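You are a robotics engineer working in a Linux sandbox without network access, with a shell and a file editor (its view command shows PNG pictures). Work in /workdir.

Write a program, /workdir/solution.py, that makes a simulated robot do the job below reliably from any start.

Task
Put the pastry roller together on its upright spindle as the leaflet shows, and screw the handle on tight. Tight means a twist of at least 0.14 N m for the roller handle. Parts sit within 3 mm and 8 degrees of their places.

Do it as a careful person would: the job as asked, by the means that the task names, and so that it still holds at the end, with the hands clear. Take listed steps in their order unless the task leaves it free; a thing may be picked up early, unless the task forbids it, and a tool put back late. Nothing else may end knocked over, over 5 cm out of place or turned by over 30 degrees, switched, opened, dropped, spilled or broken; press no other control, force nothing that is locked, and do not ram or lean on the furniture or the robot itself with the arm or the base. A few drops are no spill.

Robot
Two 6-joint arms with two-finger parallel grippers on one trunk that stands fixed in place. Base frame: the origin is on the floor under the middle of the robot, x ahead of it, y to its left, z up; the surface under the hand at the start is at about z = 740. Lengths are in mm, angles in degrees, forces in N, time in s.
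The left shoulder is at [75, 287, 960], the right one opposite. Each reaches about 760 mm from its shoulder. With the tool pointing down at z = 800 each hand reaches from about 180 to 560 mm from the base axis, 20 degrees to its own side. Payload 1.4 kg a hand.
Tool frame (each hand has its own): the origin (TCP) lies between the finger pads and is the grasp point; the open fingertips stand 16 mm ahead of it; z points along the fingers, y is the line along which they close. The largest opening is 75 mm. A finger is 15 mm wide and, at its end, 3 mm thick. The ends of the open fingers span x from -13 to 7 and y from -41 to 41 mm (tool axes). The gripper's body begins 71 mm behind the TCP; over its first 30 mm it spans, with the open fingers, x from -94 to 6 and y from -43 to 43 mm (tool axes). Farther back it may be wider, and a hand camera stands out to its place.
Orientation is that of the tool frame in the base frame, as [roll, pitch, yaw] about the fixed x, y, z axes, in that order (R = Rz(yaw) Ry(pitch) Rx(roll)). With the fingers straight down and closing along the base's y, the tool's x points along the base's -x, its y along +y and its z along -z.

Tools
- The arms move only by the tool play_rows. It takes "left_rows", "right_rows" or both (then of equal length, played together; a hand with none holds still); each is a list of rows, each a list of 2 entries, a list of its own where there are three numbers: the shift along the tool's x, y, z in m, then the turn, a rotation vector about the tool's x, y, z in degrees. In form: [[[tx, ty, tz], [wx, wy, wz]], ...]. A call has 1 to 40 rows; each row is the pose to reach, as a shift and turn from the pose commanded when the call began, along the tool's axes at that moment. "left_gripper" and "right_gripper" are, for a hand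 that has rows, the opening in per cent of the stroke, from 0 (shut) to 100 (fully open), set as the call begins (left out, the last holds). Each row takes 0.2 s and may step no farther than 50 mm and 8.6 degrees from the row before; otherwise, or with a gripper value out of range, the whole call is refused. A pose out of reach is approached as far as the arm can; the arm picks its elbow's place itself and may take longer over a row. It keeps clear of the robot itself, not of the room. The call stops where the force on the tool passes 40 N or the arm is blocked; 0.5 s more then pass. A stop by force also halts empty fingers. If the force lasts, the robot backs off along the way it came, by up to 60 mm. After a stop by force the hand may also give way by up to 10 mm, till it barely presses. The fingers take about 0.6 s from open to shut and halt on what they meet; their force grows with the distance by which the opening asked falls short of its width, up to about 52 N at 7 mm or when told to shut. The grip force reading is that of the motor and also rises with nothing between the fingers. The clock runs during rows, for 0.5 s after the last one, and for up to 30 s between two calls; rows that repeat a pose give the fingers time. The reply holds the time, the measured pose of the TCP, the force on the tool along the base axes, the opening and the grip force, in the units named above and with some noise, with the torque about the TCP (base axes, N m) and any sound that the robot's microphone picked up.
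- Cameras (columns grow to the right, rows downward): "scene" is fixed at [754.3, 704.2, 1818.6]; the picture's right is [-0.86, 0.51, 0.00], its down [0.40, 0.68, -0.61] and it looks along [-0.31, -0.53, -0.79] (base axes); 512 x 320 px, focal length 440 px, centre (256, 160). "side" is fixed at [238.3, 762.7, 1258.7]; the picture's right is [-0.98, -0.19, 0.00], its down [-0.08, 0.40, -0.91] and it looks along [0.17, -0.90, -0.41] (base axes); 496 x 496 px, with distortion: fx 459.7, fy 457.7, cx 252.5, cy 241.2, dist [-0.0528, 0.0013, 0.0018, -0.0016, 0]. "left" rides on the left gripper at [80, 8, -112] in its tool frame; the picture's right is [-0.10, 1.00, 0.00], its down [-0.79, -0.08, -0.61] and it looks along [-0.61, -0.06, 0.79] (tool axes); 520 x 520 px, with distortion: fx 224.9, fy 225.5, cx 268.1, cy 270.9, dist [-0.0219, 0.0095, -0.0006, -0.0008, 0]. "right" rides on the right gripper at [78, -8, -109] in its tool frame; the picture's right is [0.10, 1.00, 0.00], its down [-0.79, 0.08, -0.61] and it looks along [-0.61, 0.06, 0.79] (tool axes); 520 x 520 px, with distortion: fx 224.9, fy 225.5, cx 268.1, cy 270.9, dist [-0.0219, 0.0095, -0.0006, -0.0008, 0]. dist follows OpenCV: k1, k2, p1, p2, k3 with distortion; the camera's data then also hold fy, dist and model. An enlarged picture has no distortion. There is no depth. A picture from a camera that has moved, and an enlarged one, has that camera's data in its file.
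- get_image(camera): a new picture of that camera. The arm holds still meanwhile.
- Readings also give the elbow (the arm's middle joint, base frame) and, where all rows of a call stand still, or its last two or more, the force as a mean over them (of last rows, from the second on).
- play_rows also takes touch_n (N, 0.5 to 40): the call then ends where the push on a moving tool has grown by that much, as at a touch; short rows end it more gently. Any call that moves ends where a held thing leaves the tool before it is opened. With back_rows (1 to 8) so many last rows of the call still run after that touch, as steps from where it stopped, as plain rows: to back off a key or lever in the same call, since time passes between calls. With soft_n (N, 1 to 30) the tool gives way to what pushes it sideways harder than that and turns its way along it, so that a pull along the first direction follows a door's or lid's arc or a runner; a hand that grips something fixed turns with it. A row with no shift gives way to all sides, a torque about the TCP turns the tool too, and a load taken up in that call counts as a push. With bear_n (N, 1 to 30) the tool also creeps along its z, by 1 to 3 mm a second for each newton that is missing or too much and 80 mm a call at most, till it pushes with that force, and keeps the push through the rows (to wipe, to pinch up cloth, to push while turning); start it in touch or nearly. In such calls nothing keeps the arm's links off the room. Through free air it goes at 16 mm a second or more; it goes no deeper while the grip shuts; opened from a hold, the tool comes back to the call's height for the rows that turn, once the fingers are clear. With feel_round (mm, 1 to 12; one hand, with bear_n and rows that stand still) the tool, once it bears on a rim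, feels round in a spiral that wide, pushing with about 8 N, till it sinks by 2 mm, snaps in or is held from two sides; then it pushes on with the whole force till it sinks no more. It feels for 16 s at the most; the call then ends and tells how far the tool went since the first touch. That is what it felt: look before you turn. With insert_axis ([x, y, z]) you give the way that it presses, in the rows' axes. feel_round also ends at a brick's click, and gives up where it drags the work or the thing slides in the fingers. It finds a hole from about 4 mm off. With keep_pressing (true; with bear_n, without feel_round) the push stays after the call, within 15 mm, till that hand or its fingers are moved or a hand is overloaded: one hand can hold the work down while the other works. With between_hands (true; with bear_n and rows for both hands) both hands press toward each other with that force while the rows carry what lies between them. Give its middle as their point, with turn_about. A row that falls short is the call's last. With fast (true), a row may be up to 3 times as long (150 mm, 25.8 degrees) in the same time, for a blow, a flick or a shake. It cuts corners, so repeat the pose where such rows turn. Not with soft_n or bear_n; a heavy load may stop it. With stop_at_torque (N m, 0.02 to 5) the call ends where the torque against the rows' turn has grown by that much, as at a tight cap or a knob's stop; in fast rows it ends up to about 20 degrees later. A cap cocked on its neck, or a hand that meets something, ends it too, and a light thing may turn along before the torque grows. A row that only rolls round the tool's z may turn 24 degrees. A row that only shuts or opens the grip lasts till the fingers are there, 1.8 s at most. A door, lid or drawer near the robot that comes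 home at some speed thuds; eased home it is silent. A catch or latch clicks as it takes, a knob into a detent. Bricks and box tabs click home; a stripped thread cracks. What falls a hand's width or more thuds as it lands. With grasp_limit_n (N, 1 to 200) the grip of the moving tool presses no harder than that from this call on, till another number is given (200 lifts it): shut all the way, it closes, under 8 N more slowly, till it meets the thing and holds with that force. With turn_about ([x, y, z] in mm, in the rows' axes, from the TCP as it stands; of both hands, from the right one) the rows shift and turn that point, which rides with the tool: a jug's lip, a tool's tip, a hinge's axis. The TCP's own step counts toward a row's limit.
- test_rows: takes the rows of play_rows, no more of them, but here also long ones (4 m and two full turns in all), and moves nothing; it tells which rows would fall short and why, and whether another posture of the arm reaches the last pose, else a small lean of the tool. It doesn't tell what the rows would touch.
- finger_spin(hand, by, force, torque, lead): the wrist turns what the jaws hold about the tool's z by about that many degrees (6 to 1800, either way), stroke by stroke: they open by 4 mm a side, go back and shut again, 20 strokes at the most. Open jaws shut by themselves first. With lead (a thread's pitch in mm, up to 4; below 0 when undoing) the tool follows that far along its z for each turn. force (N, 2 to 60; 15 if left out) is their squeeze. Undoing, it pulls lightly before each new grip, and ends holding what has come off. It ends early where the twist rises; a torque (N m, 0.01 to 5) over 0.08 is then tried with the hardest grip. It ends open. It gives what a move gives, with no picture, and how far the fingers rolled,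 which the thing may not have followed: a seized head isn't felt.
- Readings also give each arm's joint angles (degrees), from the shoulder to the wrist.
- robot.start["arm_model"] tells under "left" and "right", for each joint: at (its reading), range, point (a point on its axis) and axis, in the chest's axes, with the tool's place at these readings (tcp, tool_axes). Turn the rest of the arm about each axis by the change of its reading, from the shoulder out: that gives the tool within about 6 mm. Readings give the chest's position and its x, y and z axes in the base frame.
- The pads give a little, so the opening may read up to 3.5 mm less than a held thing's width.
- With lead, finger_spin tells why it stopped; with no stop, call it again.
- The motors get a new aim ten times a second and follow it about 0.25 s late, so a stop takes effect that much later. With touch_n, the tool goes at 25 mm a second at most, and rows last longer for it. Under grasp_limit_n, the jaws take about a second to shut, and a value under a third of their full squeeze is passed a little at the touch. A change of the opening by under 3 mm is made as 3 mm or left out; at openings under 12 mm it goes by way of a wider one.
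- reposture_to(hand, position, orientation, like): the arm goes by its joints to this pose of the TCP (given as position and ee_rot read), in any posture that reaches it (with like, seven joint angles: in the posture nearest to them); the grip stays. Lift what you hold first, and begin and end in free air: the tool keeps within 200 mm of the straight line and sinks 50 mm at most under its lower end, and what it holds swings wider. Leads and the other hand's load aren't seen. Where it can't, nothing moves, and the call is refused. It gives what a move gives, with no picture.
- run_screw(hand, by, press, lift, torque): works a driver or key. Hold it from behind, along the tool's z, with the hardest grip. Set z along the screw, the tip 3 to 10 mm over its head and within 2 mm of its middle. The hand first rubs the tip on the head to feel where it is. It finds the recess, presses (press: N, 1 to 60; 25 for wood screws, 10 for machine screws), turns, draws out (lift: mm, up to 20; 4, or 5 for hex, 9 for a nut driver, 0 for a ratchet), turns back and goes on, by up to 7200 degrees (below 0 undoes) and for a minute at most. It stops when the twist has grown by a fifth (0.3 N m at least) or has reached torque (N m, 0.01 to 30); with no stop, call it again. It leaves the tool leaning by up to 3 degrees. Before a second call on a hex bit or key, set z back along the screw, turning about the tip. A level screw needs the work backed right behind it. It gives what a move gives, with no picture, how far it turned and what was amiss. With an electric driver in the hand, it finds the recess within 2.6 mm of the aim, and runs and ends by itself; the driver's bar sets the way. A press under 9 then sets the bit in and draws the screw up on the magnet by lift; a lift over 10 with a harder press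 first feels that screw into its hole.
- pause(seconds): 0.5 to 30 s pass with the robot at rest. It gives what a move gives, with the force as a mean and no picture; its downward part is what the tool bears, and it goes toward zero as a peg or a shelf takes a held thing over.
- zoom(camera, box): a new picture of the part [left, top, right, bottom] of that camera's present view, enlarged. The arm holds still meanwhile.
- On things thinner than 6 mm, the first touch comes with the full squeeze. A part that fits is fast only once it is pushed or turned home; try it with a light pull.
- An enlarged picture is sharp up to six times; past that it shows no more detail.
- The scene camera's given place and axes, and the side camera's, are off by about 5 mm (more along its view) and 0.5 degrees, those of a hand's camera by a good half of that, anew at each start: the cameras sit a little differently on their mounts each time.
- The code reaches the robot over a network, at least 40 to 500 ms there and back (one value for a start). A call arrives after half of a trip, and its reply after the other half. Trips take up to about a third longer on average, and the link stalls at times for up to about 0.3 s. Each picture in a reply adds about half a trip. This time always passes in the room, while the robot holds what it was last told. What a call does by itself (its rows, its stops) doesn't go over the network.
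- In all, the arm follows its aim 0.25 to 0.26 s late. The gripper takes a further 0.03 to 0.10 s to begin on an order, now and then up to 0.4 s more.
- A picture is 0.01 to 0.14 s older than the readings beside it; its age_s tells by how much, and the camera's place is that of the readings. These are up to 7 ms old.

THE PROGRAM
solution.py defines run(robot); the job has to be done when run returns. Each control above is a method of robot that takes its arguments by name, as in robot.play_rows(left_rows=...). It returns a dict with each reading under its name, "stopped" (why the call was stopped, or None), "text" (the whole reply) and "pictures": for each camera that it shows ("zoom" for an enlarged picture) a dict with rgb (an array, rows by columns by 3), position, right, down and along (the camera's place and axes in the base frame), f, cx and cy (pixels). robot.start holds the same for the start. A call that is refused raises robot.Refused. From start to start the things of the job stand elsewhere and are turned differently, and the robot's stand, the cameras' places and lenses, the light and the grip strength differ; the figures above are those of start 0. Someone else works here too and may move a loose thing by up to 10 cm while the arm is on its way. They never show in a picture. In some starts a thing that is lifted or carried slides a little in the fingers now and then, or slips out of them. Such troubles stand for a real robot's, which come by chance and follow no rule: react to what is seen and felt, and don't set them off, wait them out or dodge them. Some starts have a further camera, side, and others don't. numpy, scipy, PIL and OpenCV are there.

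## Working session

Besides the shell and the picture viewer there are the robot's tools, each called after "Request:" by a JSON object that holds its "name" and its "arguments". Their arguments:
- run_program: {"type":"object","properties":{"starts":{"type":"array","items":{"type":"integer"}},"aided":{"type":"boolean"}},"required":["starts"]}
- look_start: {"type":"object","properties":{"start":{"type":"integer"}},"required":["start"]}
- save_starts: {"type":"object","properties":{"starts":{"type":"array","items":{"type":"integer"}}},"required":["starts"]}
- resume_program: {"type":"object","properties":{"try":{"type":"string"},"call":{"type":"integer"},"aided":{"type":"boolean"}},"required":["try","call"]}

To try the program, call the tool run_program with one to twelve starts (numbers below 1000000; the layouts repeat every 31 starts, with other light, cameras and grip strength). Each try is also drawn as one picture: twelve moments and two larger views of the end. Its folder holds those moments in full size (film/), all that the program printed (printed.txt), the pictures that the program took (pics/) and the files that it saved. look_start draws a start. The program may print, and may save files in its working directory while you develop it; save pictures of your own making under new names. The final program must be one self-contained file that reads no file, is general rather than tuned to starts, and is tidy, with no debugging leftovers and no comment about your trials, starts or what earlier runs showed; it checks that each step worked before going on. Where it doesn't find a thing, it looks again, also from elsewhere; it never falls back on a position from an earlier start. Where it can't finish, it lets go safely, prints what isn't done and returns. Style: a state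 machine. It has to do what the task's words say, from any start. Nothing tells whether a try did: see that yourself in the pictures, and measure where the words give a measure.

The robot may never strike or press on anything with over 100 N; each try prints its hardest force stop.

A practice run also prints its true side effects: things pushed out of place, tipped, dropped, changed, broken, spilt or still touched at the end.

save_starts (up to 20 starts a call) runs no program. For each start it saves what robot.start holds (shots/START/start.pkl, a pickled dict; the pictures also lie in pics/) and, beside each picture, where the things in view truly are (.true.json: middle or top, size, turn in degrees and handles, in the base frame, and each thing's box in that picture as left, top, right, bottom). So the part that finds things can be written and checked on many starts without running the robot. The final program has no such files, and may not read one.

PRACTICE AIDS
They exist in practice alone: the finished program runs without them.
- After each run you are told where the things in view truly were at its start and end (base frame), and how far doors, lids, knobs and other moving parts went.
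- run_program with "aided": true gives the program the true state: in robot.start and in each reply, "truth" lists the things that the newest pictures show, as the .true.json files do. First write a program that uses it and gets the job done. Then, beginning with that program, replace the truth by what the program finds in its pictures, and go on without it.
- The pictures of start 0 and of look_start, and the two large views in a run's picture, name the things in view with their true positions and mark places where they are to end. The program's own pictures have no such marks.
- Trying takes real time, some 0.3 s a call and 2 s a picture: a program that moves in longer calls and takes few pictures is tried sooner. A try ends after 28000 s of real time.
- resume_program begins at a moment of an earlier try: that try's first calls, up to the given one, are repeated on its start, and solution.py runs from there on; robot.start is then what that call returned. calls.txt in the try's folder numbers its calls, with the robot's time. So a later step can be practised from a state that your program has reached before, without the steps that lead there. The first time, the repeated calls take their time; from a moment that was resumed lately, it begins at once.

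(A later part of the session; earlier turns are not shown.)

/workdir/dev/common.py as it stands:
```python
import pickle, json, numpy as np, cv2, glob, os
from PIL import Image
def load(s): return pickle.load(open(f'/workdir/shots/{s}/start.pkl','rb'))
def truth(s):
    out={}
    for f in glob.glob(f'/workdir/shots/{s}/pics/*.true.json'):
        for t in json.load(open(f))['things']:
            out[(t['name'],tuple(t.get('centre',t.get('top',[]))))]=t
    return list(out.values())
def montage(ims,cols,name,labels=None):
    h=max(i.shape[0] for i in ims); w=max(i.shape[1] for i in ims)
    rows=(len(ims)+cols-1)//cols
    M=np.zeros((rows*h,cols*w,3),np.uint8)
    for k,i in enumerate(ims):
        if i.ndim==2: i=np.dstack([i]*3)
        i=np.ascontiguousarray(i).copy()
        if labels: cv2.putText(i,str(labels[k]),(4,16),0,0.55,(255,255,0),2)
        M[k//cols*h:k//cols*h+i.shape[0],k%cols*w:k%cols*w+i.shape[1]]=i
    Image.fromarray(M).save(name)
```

View /workdir/dev/m1.png

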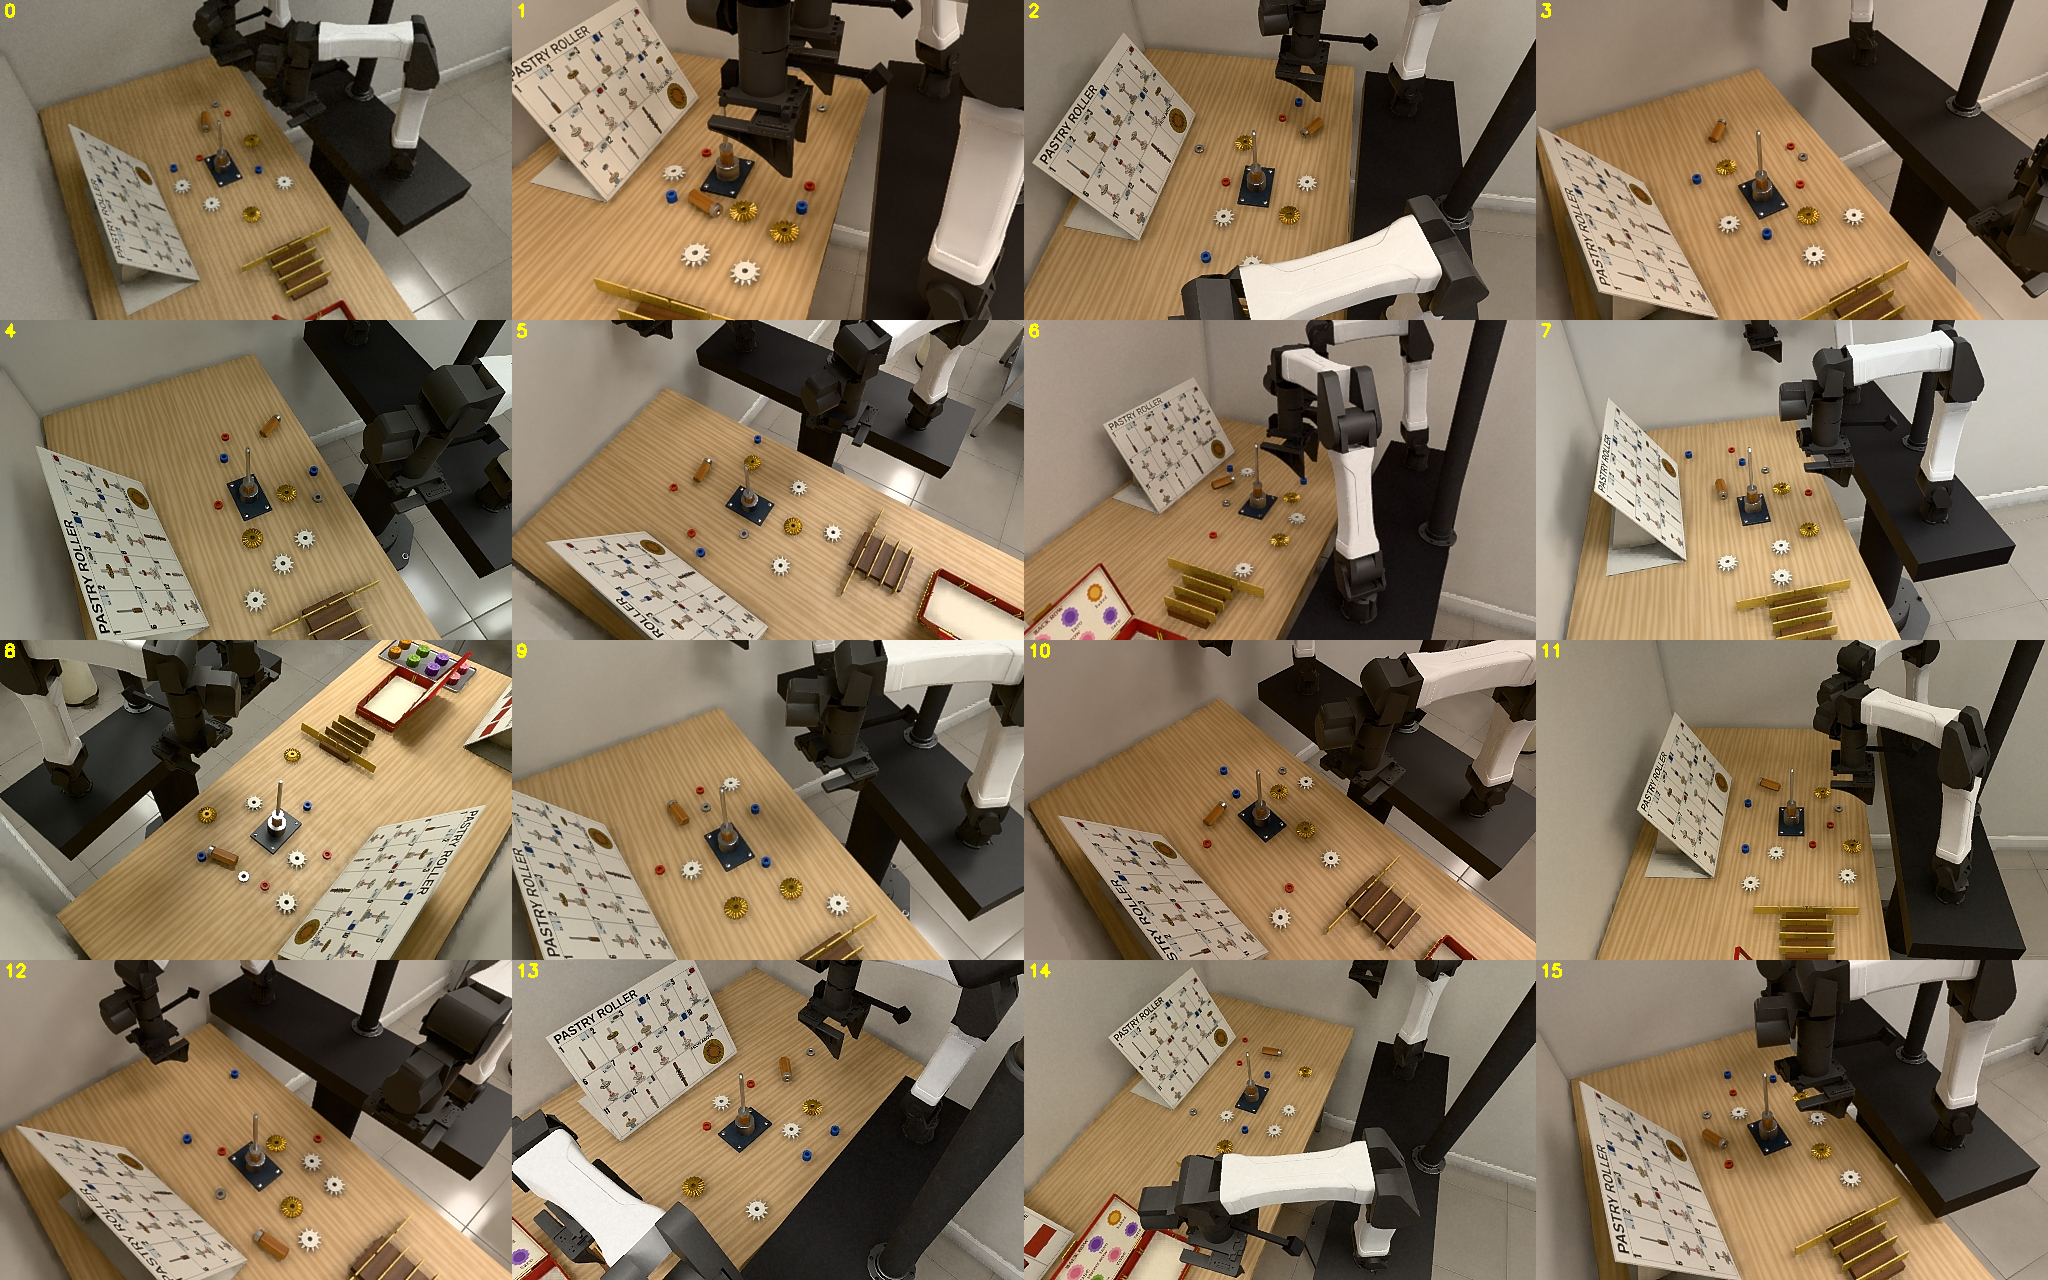

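View /workdir/dev/m2.png

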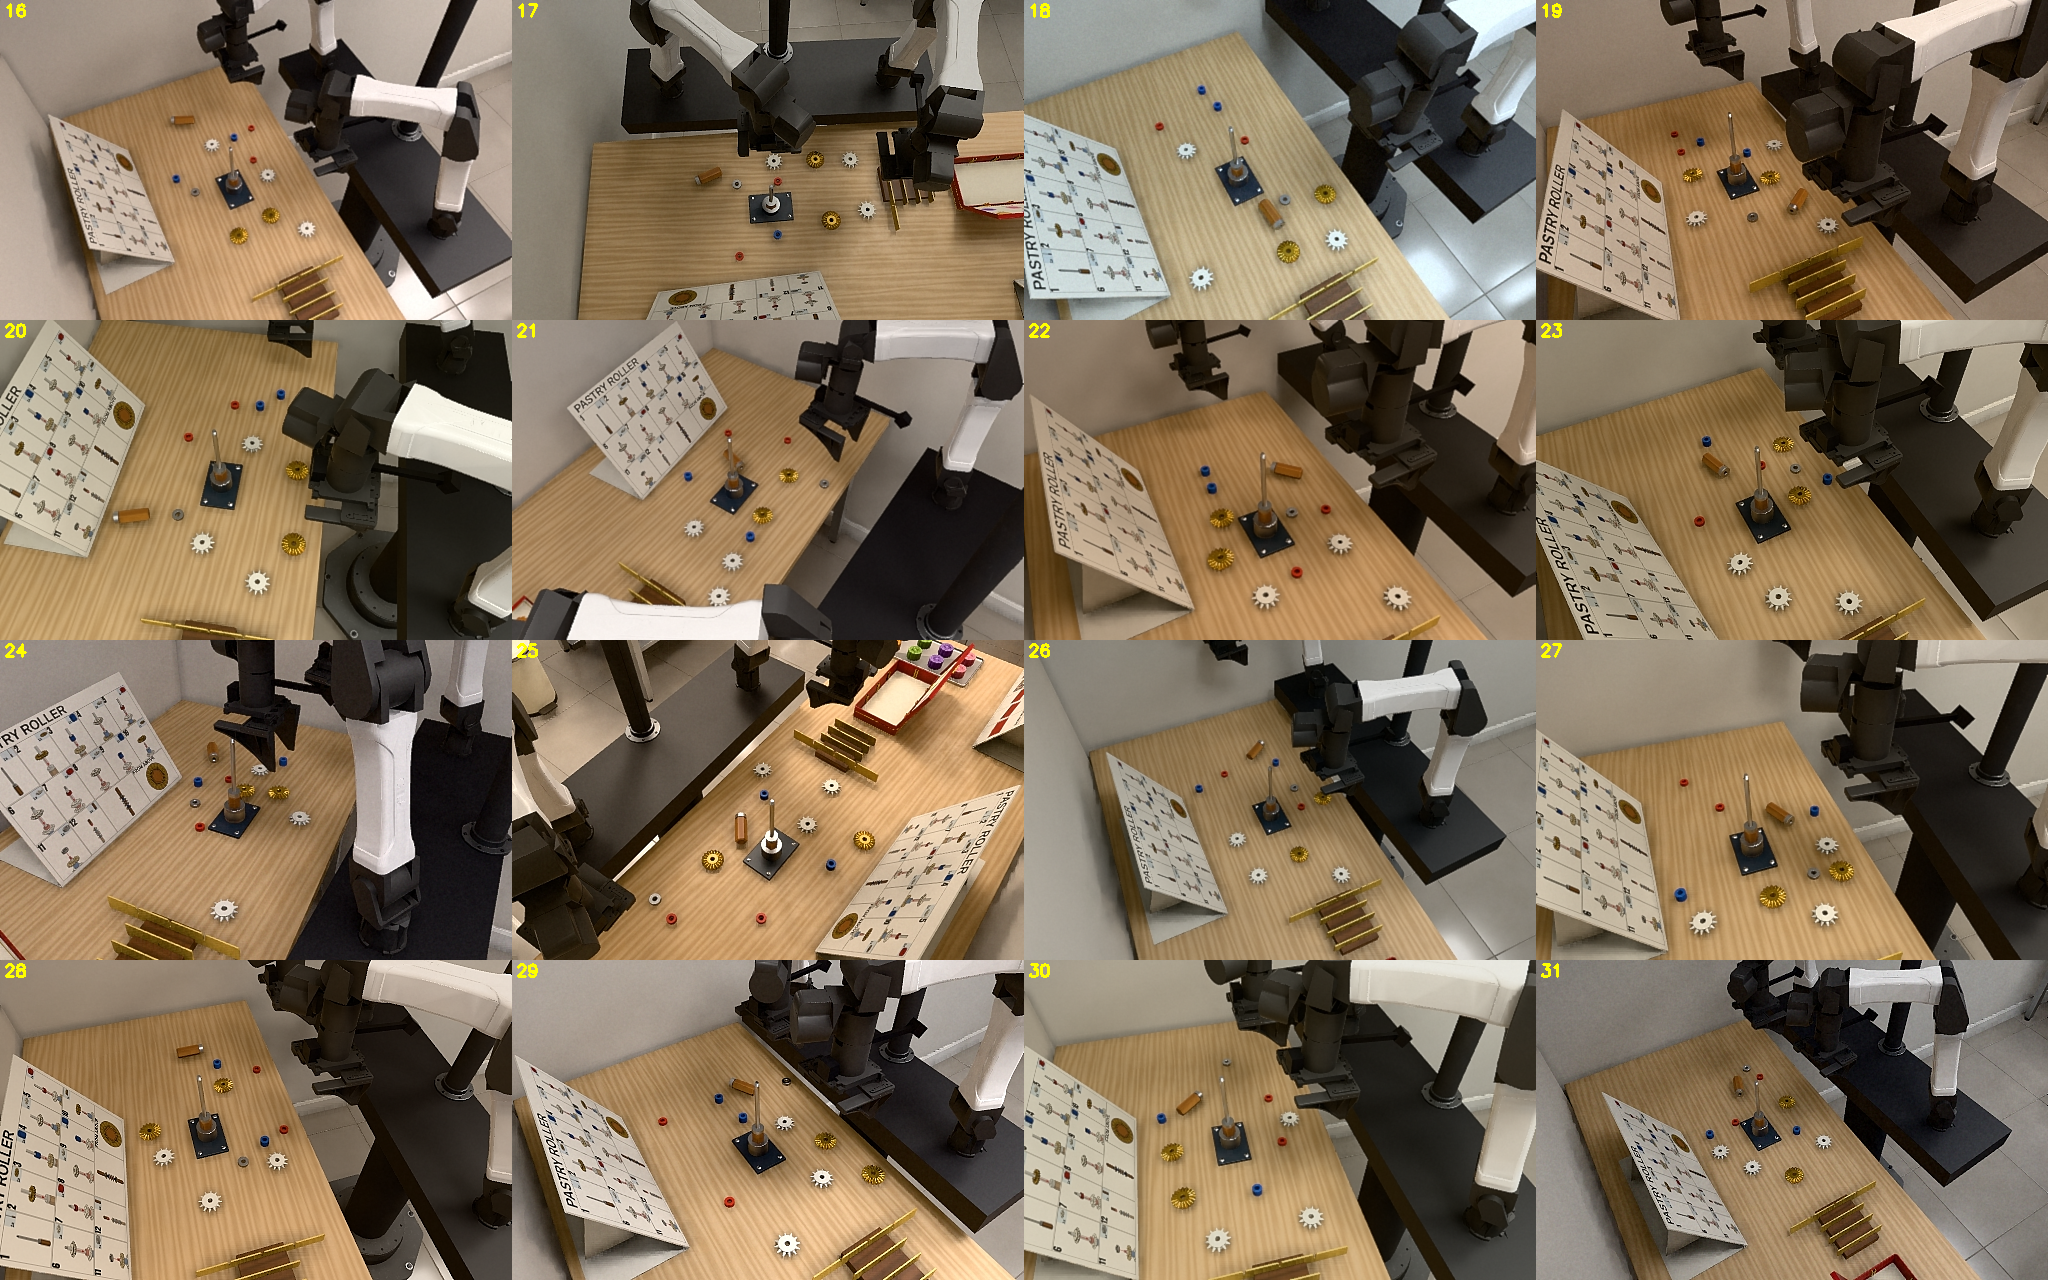

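```bash
cd /workdir; cat > solution.py <<'E'
import numpy as np
def run(robot):
    r=robot.zoom(camera='side', box=[0,150,200,400]); print(r['text']); print({k:v for k,v in r['pictures']['zoom'].items() if k!='rgb'}, r['pictures']['zoom']['rgb'].shape)
    # tilt left hand to look forward
    rows=[[[0,0,-0.004*(i+1)],[0,-5*(i+1),0]] for i in range(6)]
    print(robot.test_rows(right_rows=rows)['text'])
    r=robot.play_rows(right_rows=rows); print(r['text']); print(r.keys(), r['pictures'].keys())
    r=robot.get_image(camera='right'); print(r['text'])
    r=robot.zoom(camera='side', box=[190,195,290,335]); print(r['text'])
    r=robot.zoom(camera='side', box=[150,280,230,385]); print(r['text'])
    r=robot.zoom(camera='side', box=[240,245,320,325]); print(r['text'])
E
cd dev; python3 -c "
from common import *
montage([load(s)['pictures']['side']['rgb'] for s in range(12)],4,'m1.png',list(range(16)))
"
```

```text
(no output)
```

Request:
{"name": "run_program", "arguments": {"starts": [0], "aided": true}}

```text
start 0: the program ran to its end; ended at 3 s after 7 calls; force stops 0; side effects: none; picture: runs/004_start0/film.png
truly, at the start (base frame, mm): crimping wheel middle [302.0, -81.0, 746.0], turned -143.0 degrees; long spacer middle [345.0, 32.0, 749.0], turned 100.0 degrees; spiked wheel middle [570.0, -32.0, 746.0], turned -45.0 degrees; short spacer middle [312.0, -226.0, 745.0], turned -35.0 degrees; spiked wheel middle [523.0, 67.0, 746.0], turned -76.0 degrees; short spacer middle [478.0, -103.0, 745.0], turned -49.0 degrees; spiked wheel middle [303.0, 110.0, 746.0], turned -160.0 degrees; long spacer middle [565.0, -103.0, 749.0], turned 113.0 degrees; crimping wheel middle [441.0, 155.0, 746.0], turned -119.0 degrees; end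 collar middle [327.0, -286.0, 744.0], turned 49.0 degrees; roller handle middle [395.0, -223.0, 754.0], turned -113.0 degrees; roller spindle middle [434.0, -31.0, 853.0], turned -94.0 degrees; long card divider middle [417.0, 302.0, 766.0], turned -4.0 degrees; short card divider middle [420.0, 338.0, 766.0], turned -4.0 degrees; divider stand middle [421.0, 356.0, 750.0], turned -94.0 degrees; short card divider middle [422.0, 374.0, 766.0], turned -4.0 degrees
truly, at the end (base frame, mm): crimping wheel middle [302.0, -81.0, 746.0], turned -143.0 degrees; long spacer middle [345.0, 32.0, 749.0], turned 100.0 degrees; spiked wheel middle [570.0, -32.0, 746.0], turned -45.0 degrees; short spacer middle [312.0, -226.0, 745.0], turned -35.0 degrees; spiked wheel middle [523.0, 67.0, 746.0], turned -76.0 degrees; short spacer middle [478.0, -103.0, 745.0], turned -49.0 degrees; spiked wheel middle [303.0, 110.0, 746.0], turned -160.0 degrees; long spacer middle [565.0, -103.0, 749.0], turned 113.0 degrees; crimping wheel middle [441.0, 155.0, 746.0], turned -119.0 degrees; end collar middle [327.0, -286.0, 744.0], turned 49.0 degrees; roller handle middle [395.0, -223.0, 754.0], turned -113.0 degrees; roller spindle middle [434.0, -31.0, 853.0], turned -94.0 degrees; long card divider middle [417.0, 302.0, 766.0], turned -4.0 degrees; short card divider middle [420.0, 338.0, 766.0], turned -4.0 degrees; divider stand middle [421.0, 356.0, 750.0], turned -94.0 degrees; short card divider middle [422.0, 374.0, 766.0], turned -4.0 degrees
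1.94 times; it has an f, cx and cy of its own
{'position': array([ 238.3,  762.7, 1258.7]), 'right': array([-0.9817, -0.1905,  0.    ]), 'down': array([-0.0772,  0.3976, -0.9143]), 'along': array([ 0.1742, -0.8976, -0.405 ]), 'f': 891.0, 'cx': 516.1, 'cy': 181.2, 'age_s': 0.109} (496, 496, 3)
every row is in reach
time_s: 2.3
left_position: [252.4, 102.6, 1013.5]
left_ee_rot: [-178.5, 0.1, 179.6]
left_contact_force: [-0.1, 0.1, 1.0]
left_ft_torque: [-0.01, -0.03, 0.01]
left_finger_gap: 75.0
left_grip_force: 0.2
left_joint angles: [39.3, 7.3, 0.0, 89.1, 82.5, 88.9, 38.9]
left_elbow: [102.1, 266.1, 1222.1]
right_position: [287.3, -163.7, 1035.1]
right_ee_rot: [-179.4, 28.4, -177.5]
right_contact_force: [2.6, 1.0, 3.1]
right_ft_torque: [-0.06, 0.09, 0.04]
right_finger_gap: 75.0
right_grip_force: 0.0
right_joint angles: [36.1, -14.2, 0.0, 105.6, 64.7, 105.8, 30.4]
right_elbow: [24.0, -325.9, 1215.9]
right joints allow a turn about the tool's z of: [90.0, -160.0]
chest position: [0.0, 0.0, 959.9]
chest axes: [[1.0, 0.0, 0.0], [0.0, 1.0, 0.0], [0.0, 0.0, 1.0]]
dict_keys(['stopped', 'text', 'time_s', 'left_position', 'left_ee_rot', 'left_contact_force', 'left_ft_torque', 'left_finger_gap', 'left_grip_force', 'left_joint angles', 'left_elbow', 'right_position', 'right_ee_rot', 'right_contact_force', 'right_ft_torque', 'right_finger_gap', 'right_grip_force', 'right_joint angles', 'right_elbow', "right joints allow a turn about the tool's z of", 'chest position', 'chest axes', 'truth', 'pictures']) dict_keys([])
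taken
3.52 times; it has an f, cx and cy of its own
4.67 times; it has an f, cx and cy of its own
6.16 times; it has an f, cx and cy of its own
```

View /workdir/dev/m1.png

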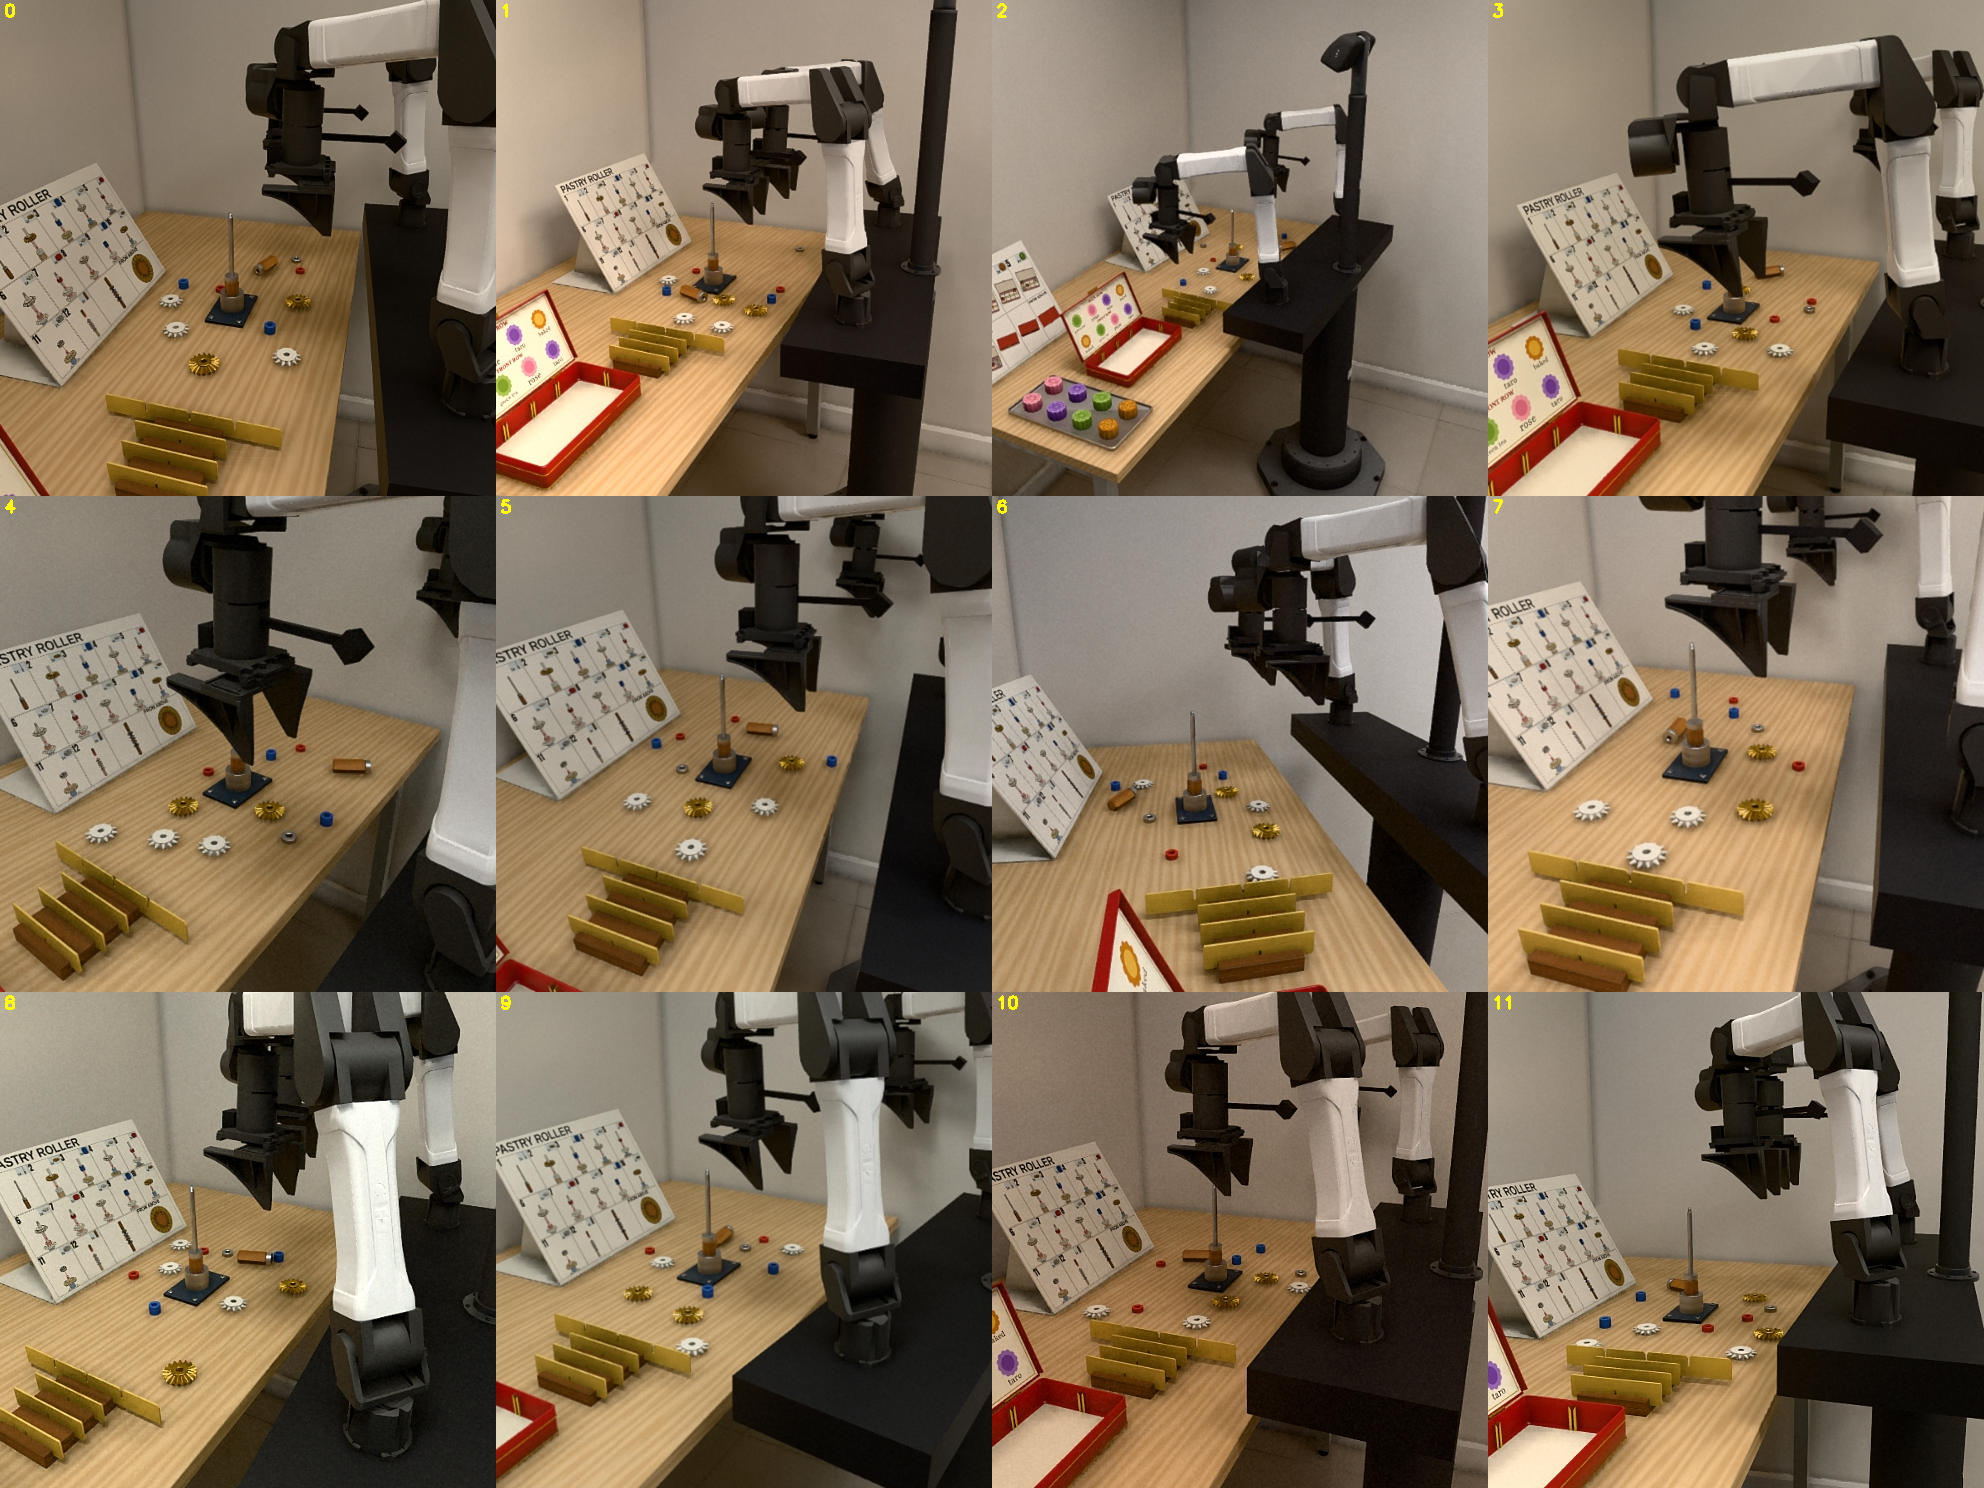

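```bash
cd /workdir; ls -R runs/004_start0; cat runs/004_start0/calls.txt; cd dev; python3 -c "
from common import *
fs=sorted(glob.glob('../runs/004_start0/pics/*.png')); print(fs)
montage([np.array(Image.open(f).convert('RGB')) for f in fs if '000_' not in f],3,'m1.png')
"
```

```text
runs/004_start0:
calls.txt
film
film.png
pics
printed.txt
solution.py

runs/004_start0/film:
00_0s.png
01_0s.png
02_0s.png
03_0s.png
04_0s.png
05_0s.png
06_3s.png
07_3s.png
08_3s.png
09_3s.png
10_3s.png
11_3s.png

runs/004_start0/pics:
000_left.json
000_left.png
000_right.json
000_right.png
000_scene.json
000_scene.png
000_side.json
000_side.png
001_zoom.json
001_zoom.png
004_right.json
004_right.png
005_zoom.json
005_zoom.png
006_zoom.json
006_zoom.png
007_zoom.json
007_zoom.png
1 0.1 s zoom
2 0.4 s test_rows
3 2.3 s play_rows
4 2.4 s get_image
5 2.7 s zoom
6 3.0 s zoom
7 3.2 s zoom
['../runs/004_start0/pics/000_left.png', '../runs/004_start0/pics/000_right.png', '../runs/004_start0/pics/000_scene.png', '../runs/004_start0/pics/000_side.png', '../runs/004_start0/pics/001_zoom.png', '../runs/004_start0/pics/004_right.png', '../runs/004_start0/pics/005_zoom.png', '../runs/004_start0/pics/006_zoom.png', '../runs/004_start0/pics/007_zoom.png']
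```

View /workdir/dev/m1.png

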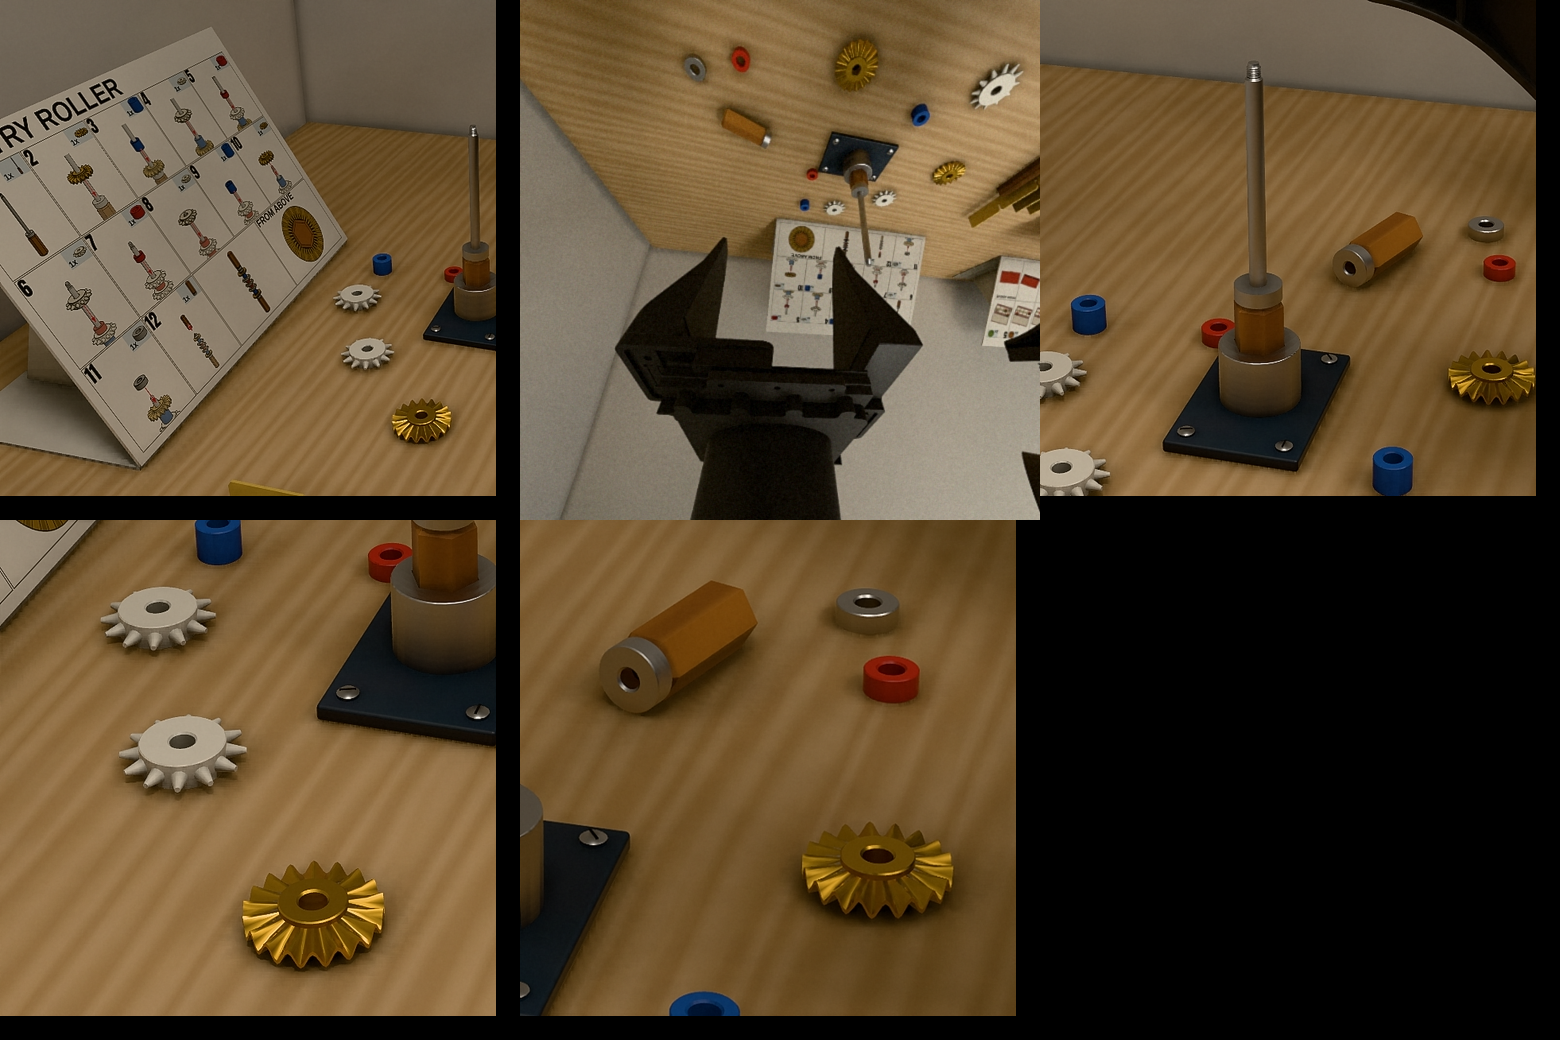

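```bash
cd /workdir/dev; cat > stat.py <<'E'
from common import *
R={'crimping wheel':26,'spiked wheel':26,'long spacer':11,'short spacer':11,'end collar':13,'roller handle':40,'roller spindle':55}
allp={}
for s in range(31):
    T=[t for t in truth(s)]
    P=[t for t in T if t['name'] in R]
    d=load(s)
    gaps=[]
    for i,a in enumerate(P):
        allp.setdefault(a['name'],[]).append(a['centre'])
        for b in P[:i]:
            gaps.append((round(float(np.hypot(*(np.array(a['centre'])-b['centre'])[:2])-R[a['name']]-R[b['name']])),a['name'],b['name']))
    h=[t for t in P if t['name']=='roller handle'][0]
    dv=[t['centre'][:2] for t in T if t['name']=='long card divider']
    print(s,sorted(gaps)[:2],'H',h['centre'],h['yaw'],h['tilt'],dv,d['left_position'],d['right_position'], 'maxy',max(t['centre'][1] for t in P))
for k,v in allp.items(): print(k,np.min(v,0),np.max(v,0))
E
python3 stat.py
```

```text
0 [(18, 'roller spindle', 'short spacer'), (32, 'roller handle', 'short spacer')] H [395.0, -223.0, 754.0] -113.0 91 [[417.0, 302.0]] [252.2, 102.7, 1013.5] [292.9, -163.3, 1012.4] maxy 155.0
1 [(4, 'roller spindle', 'roller handle'), (12, 'roller handle', 'crimping wheel')] H [479.0, 65.0, 754.0] -26.0 91 [[445.0, 299.0]] [283.8, 178.2, 1012.7] [266.7, -33.7, 1014.0] maxy 198.0
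2 [(14, 'roller spindle', 'short spacer'), (40, 'roller spindle', 'crimping wheel')] H [291.0, -288.0, 754.0] -124.0 91 [] [287.0, 424.3, 1011.3] [277.1, -185.2, 1011.7] maxy 148.0
3 [(29, 'end collar', 'short spacer'), (46, 'crimping wheel', 'long spacer')] H [524.0, -320.0, 754.0] 48.0 91 [[455.0, 275.0]] [271.0, 444.6, 1010.1] [248.3, -477.3, 1010.6] maxy 152.0
4 [(33, 'spiked wheel', 'spiked wheel'), (43, 'end collar', 'crimping wheel')] H [397.0, -167.0, 754.0] 33.0 91 [[492.0, 353.0]] [306.3, 256.3, 1012.0] [288.6, -420.8, 1011.0] maxy 276.0
5 [(21, 'roller spindle', 'end collar'), (42, 'long spacer', 'short spacer')] H [484.0, -179.0, 754.0] 9.0 91 [[456.0, 334.0]] [298.7, 146.3, 1014.2] [279.4, -432.3, 1011.9] maxy 245.0
6 [(27, 'long spacer', 'spiked wheel'), (27, 'roller spindle', 'crimping wheel')] H [626.0, -117.0, 754.0] 59.0 91 [[420.0, 266.0]] [264.2, 59.7, 1014.8] [289.1, -166.3, 1012.5] maxy 198.0
7 [(32, 'roller spindle', 'roller handle'), (41, 'roller spindle', 'crimping wheel')] H [546.0, -49.0, 754.0] -88.0 91 [[427.0, 382.0]] [295.2, 263.5, 1012.0] [299.1, -398.5, 1010.0] maxy 310.0
8 [(4, 'roller handle', 'long spacer'), (16, 'roller spindle', 'spiked wheel')] H [426.0, -193.0, 754.0] 13.0 91 [[473.0, 284.0]] [265.8, 54.8, 1014.8] [299.8, -148.1, 1012.3] maxy 191.0
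9 [(18, 'roller handle', 'end collar'), (25, 'roller spindle', 'spiked wheel')] H [601.0, -121.0, 754.0] 101.0 91 [[444.0, 350.0]] [301.0, 144.5, 1013.3] [279.4, -433.3, 1008.5] maxy 271.0
10 [(28, 'roller spindle', 'crimping wheel'), (35, 'crimping wheel', 'spiked wheel')] H [533.0, -165.0, 754.0] 16.0 91 [[389.0, 261.0]] [305.6, 133.2, 1014.3] [257.1, -468.7, 1008.9] maxy 172.0
11 [(48, 'roller spindle', 'short spacer'), (50, 'end collar', 'crimping wheel')] H [535.0, -177.0, 754.0] 158.0 91 [[395.0, 308.0]] [251.5, 100.7, 1014.4] [261.3, -74.5, 1013.7] maxy 222.0
12 [(2, 'roller spindle', 'crimping wheel'), (18, 'roller handle', 'spiked wheel')] H [567.0, 194.0, 754.0] 98.0 91 [[441.0, 366.0]] [288.7, 267.8, 1012.6] [399.3, -295.9, 883.7] maxy 246.0
13 [(41, 'crimping wheel', 'spiked wheel'), (47, 'short spacer', 'spiked wheel')] H [461.0, -340.0, 754.0] -45.0 91 [[403.0, 216.0]] [308.7, 295.4, 1008.0] [268.5, -292.2, 1011.5] maxy 84.0
14 [(46, 'spiked wheel', 'spiked wheel'), (51, 'long spacer', 'crimping wheel')] H [540.0, -362.0, 754.0] 5.0 91 [] [296.4, 407.1, 1010.3] [216.7, -507.0, 1009.2] maxy 90.0
15 [(39, 'roller spindle', 'spiked wheel'), (40, 'roller handle', 'short spacer')] H [541.0, 14.0, 754.0] -58.0 91 [[325.0, 368.0]] [324.6, 233.1, 1012.3] [264.9, -54.6, 1014.0] maxy 250.0
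16 [(31, 'roller spindle', 'spiked wheel'), (37, 'short spacer', 'spiked wheel')] H [530.0, -402.0, 754.0] 158.0 91 [[430.0, 241.0]] [263.3, 80.5, 1013.6] [328.9, -264.8, 1013.1] maxy 118.0
17 [(11, 'roller spindle', 'long spacer'), (13, 'roller spindle', 'short spacer')] H [285.0, -214.0, 754.0] 113.0 91 [[333.0, 287.0]] [321.0, 235.0, 1013.4] [265.3, -46.5, 1012.8] maxy 223.0
18 [(-1, 'roller handle', 'end collar'), (30, 'roller handle', 'crimping wheel')] H [509.0, 158.0, 754.0] -89.0 91 [[510.0, 366.0]] [292.3, 267.2, 1012.3] [296.1, -402.9, 1010.8] maxy 288.0
19 [(6, 'roller spindle', 'crimping wheel'), (35, 'roller handle', 'spiked wheel')] H [282.0, 23.0, 754.0] -143.0 91 [[356.0, 203.0]] [307.5, 301.7, 1010.5] [322.9, -228.6, 1012.6] maxy 121.0
20 [(43, 'long spacer', 'short spacer'), (44, 'long spacer', 'long spacer')] H [733.0, 162.0, 754.0] -163.0 91 [[509.0, 378.0]] [274.3, 190.9, 1012.9] [398.2, -298.0, 883.5] maxy 263.0
21 [(17, 'roller spindle', 'roller handle'), (26, 'roller spindle', 'crimping wheel')] H [605.0, -169.0, 754.0] -17.0 91 [] [273.6, 445.3, 1011.5] [281.7, -177.1, 1012.0] maxy 172.0
22 [(8, 'roller spindle', 'end collar'), (22, 'roller spindle', 'crimping wheel')] H [325.0, -77.0, 754.0] 133.0 91 [[419.0, 392.0]] [314.1, 245.3, 1012.8] [397.6, -303.2, 882.9] maxy 320.0
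23 [(19, 'roller spindle', 'crimping wheel'), (38, 'roller handle', 'long spacer')] H [462.0, -148.0, 754.0] -69.0 91 [[352.0, 360.0]] [278.7, 188.3, 1011.7] [261.0, -88.4, 1012.2] maxy 289.0
24 [(19, 'roller spindle', 'short spacer'), (26, 'short spacer', 'crimping wheel')] H [659.0, -140.0, 754.0] -52.0 91 [[388.0, 392.0]] [307.2, 141.6, 1013.6] [258.7, -90.3, 1011.7] maxy 304.0
25 [(37, 'end collar', 'short spacer'), (37, 'roller handle', 'crimping wheel')] H [291.0, -37.0, 754.0] -51.0 91 [[357.0, 288.0]] [327.7, 226.8, 1012.8] [276.8, -432.0, 1009.1] maxy 206.0
26 [(31, 'roller spindle', 'short spacer'), (37, 'roller handle', 'long spacer')] H [327.0, -246.0, 754.0] 33.0 91 [[375.0, 354.0]] [280.2, 188.3, 1011.5] [288.1, -419.7, 1006.3] maxy 288.0
27 [(21, 'end collar', 'crimping wheel'), (25, 'crimping wheel', 'spiked wheel')] H [420.0, -91.0, 754.0] -58.0 91 [[426.0, 325.0]] [296.2, 159.6, 1013.6] [286.2, -424.6, 1009.5] maxy 193.0
28 [(25, 'long spacer', 'spiked wheel'), (36, 'crimping wheel', 'spiked wheel')] H [529.0, -397.0, 754.0] 0.0 91 [[490.0, 235.0]] [272.1, 43.2, 1014.8] [278.2, -182.7, 1012.3] maxy 84.0
29 [(25, 'roller handle', 'long spacer'), (26, 'roller spindle', 'spiked wheel')] H [295.0, -207.0, 754.0] 118.0 91 [[335.0, 329.0]] [281.7, 186.9, 1012.5] [267.6, -42.2, 1014.3] maxy 238.0
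30 [(30, 'roller handle', 'long spacer'), (38, 'short spacer', 'spiked wheel')] H [508.0, -255.0, 754.0] 38.0 91 [[413.0, 232.0]] [262.8, 78.5, 1012.6] [300.7, -149.8, 1012.6] maxy 145.0
crimping wheel [ 196. -308.  746.] [674. 253. 746.]
long spacer [ 206. -385.  749.] [689. 148. 749.]
spiked wheel [ 221. -269.  746.] [714. 320. 746.]
short spacer [ 279. -419.  745.] [692. 184. 745.]
end collar [ 177. -444.  744.] [693. 141. 744.]
roller handle [ 282. -402.  754.] [733. 194. 754.]
roller spindle [ 375. -129.  853.] [553.  66. 853.]
```

```bash
cd /workdir/dev; cat > stat2.py <<'E'
from common import *
R={'crimping wheel':26,'spiked wheel':26,'long spacer':11,'short spacer':11,'end collar':13,'roller handle':40,'roller spindle':55}
L=[]
for s in range(31):
    d=load(s)
    for t in truth(s):
        if t['name'] in R:
            c=np.array(t['centre'][:2])
            dl=np.linalg.norm(c-[60,300]); dr=np.linalg.norm(c-[60,-300])
            L.append((round(min(dl,dr)),s,t['name'],t['centre'][:2],round(dl),round(dr),t['yaw']))
    if s<6: print(d['chest position'],d['arm_model']['left']['point'][0],d['arm_model']['right']['point'][0])
L.sort(reverse=True)
for l in L[:60]: print(l)
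print(L[-8:])
print(len(L))
E
python3 stat2.py
```

```text
[0.0, 0.0, 959.9] [60.0, 300.0, -40.9] [60.0, -300.0, -40.9]
[-0.0, -0.1, 959.7] [60.0, 300.0, -40.9] [60.0, -300.0, -40.9]
[-0.2, 0.2, 960.0] [60.0, 300.0, -40.9] [60.0, -300.0, -40.9]
[0.1, -0.1, 960.2] [60.0, 300.0, -40.9] [60.0, -300.0, -40.9]
[-0.1, 0.0, 960.1] [60.0, 300.0, -40.9] [60.0, -300.0, -40.9]
[0.0, -0.0, 960.2] [60.0, 300.0, -40.9] [60.0, -300.0, -40.9]
(700, 14, 'end collar', [693.0, -1.0], 701, 700, -85.0)
(690, 9, 'short spacer', [690.0, 18.0], 690, 706, 120.0)
(687, 20, 'roller handle', [733.0, 162.0], 687, 816, -163.0)
(685, 5, 'long spacer', [689.0, -28.0], 709, 685, -37.0)
(661, 21, 'long spacer', [671.0, -48.0], 703, 661, -118.0)
(661, 18, 'spiked wheel', [714.0, 202.0], 661, 824, 113.0)
(644, 20, 'short spacer', [662.0, -70.0], 707, 644, 47.0)
(638, 28, 'spiked wheel', [650.0, -58.0], 690, 638, -81.0)
(637, 5, 'short spacer', [659.0, -84.0], 712, 637, 130.0)
(635, 27, 'long spacer', [658.0, 87.0], 635, 712, -41.0)
(634, 28, 'crimping wheel', [674.0, -143.0], 757, 634, 58.0)
(634, 21, 'short spacer', [692.0, -248.0], 836, 634, -17.0)
(631, 8, 'short spacer', [631.0, -31.0], 660, 631, 45.0)
(631, 4, 'short spacer', [623.0, 16.0], 631, 646, -22.0)
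(628, 24, 'long spacer', [614.0, -4.0], 632, 628, 126.0)
(622, 3, 'spiked wheel', [611.0, -11.0], 633, 622, -62.0)
(620, 24, 'roller handle', [659.0, -140.0], 743, 620, -52.0)
(619, 14, 'short spacer', [671.0, -398.0], 928, 619, 65.0)
(616, 9, 'spiked wheel', [623.0, 50.0], 616, 663, 98.0)
(599, 6, 'long spacer', [652.0, -206.0], 779, 599, -152.0)
(597, 20, 'end collar', [635.0, 140.0], 597, 724, 28.0)
(595, 6, 'roller handle', [626.0, -117.0], 703, 595, 59.0)
(595, 1, 'spiked wheel', [579.0, -10.0], 605, 595, 132.0)
(587, 14, 'spiked wheel', [578.0, -23.0], 610, 587, -28.0)
(586, 3, 'long spacer', [633.0, -176.0], 745, 586, -82.0)
(585, 5, 'end collar', [583.0, 39.0], 585, 623, -83.0)
(581, 27, 'short spacer', [640.0, -274.0], 816, 581, -102.0)
(580, 14, 'short spacer', [639.0, -270.0], 812, 580, -35.0)
(578, 27, 'spiked wheel', [620.0, 157.0], 578, 723, 19.0)
(577, 30, 'crimping wheel', [564.0, 19.0], 577, 596, -39.0)
(577, 11, 'long spacer', [596.0, -86.0], 661, 577, -10.0)
(576, 0, 'spiked wheel', [570.0, -32.0], 609, 576, -45.0)
(575, 10, 'short spacer', [601.0, -104.0], 675, 575, -21.0)
(574, 16, 'long spacer', [624.0, -193.0], 749, 574, -126.0)
(574, 7, 'long spacer', [632.0, -257.0], 798, 574, 99.0)
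(571, 6, 'end collar', [564.0, -31.0], 603, 571, -94.0)
(570, 12, 'end collar', [560.0, 26.0], 570, 597, -89.0)
(570, 9, 'roller handle', [601.0, -121.0], 686, 570, 101.0)
(569, 18, 'spiked wheel', [598.0, -115.0], 679, 569, 11.0)
(569, 18, 'short spacer', [624.0, -226.0], 771, 569, 141.0)
(569, 4, 'spiked wheel', [628.0, 276.0], 569, 809, -167.0)
(568, 8, 'spiked wheel', [618.0, -195.0], 746, 568, 23.0)
(565, 23, 'short spacer', [544.0, -9.0], 574, 565, 130.0)
(562, 24, 'end collar', [572.0, 68.0], 562, 631, 101.0)
(561, 21, 'roller handle', [605.0, -169.0], 719, 561, -17.0)
(561, 5, 'spiked wheel', [606.0, 170.0], 561, 720, 79.0)
(560, 15, 'roller handle', [541.0, 14.0], 560, 574, -58.0)
(558, 8, 'spiked wheel', [576.0, -87.0], 645, 558, 92.0)
(554, 20, 'roller spindle', [553.0, 48.0], 554, 603, -89.0)
(554, 11, 'long spacer', [578.0, 103.0], 554, 656, -37.0)
(553, 16, 'end collar', [586.0, -128.0], 678, 553, -63.0)
(551, 28, 'spiked wheel', [567.0, 84.0], 551, 636, -165.0)
(550, 24, 'short spacer', [554.0, -59.0], 611, 550, -93.0)
(547, 22, 'crimping wheel', [563.0, 84.0], 547, 633, -75.0)
(547, 7, 'roller handle', [546.0, -49.0], 598, 547, -88.0)
(546, 1, 'long spacer', [551.0, 62.0], 546, 610, 45.0)
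(545, 30, 'crimping wheel', [572.0, -113.0], 658, 545, -58.0)
(545, 2, 'end collar', [587.0, -162.0], 701, 545, -116.0)
(544, 3, 'long spacer', [547.0, 57.0], 544, 604, 32.0)
(543, 25, 'long spacer', [518.0, 9.0], 543, 552, 149.0)
[(223, 25, 'spiked wheel', [221.0, 145.0], 223, 473, -57.0), (221, 17, 'spiked wheel', [254.0, 195.0], 221, 532, 167.0), (208, 15, 'spiked wheel', [262.0, 250.0], 208, 586, 46.0), (186, 25, 'end collar', [246.0, -289.0], 618, 186, -142.0), (183, 19, 'spiked wheel', [225.0, -221.0], 547, 183, -133.0), (182, 13, 'long spacer', [236.0, -255.0], 582, 182, 13.0), (176, 29, 'end collar', [177.0, -168.0], 482, 176, 162.0), (167, 29, 'crimping wheel', [196.0, 203.0], 167, 521, 69.0)]
367
```

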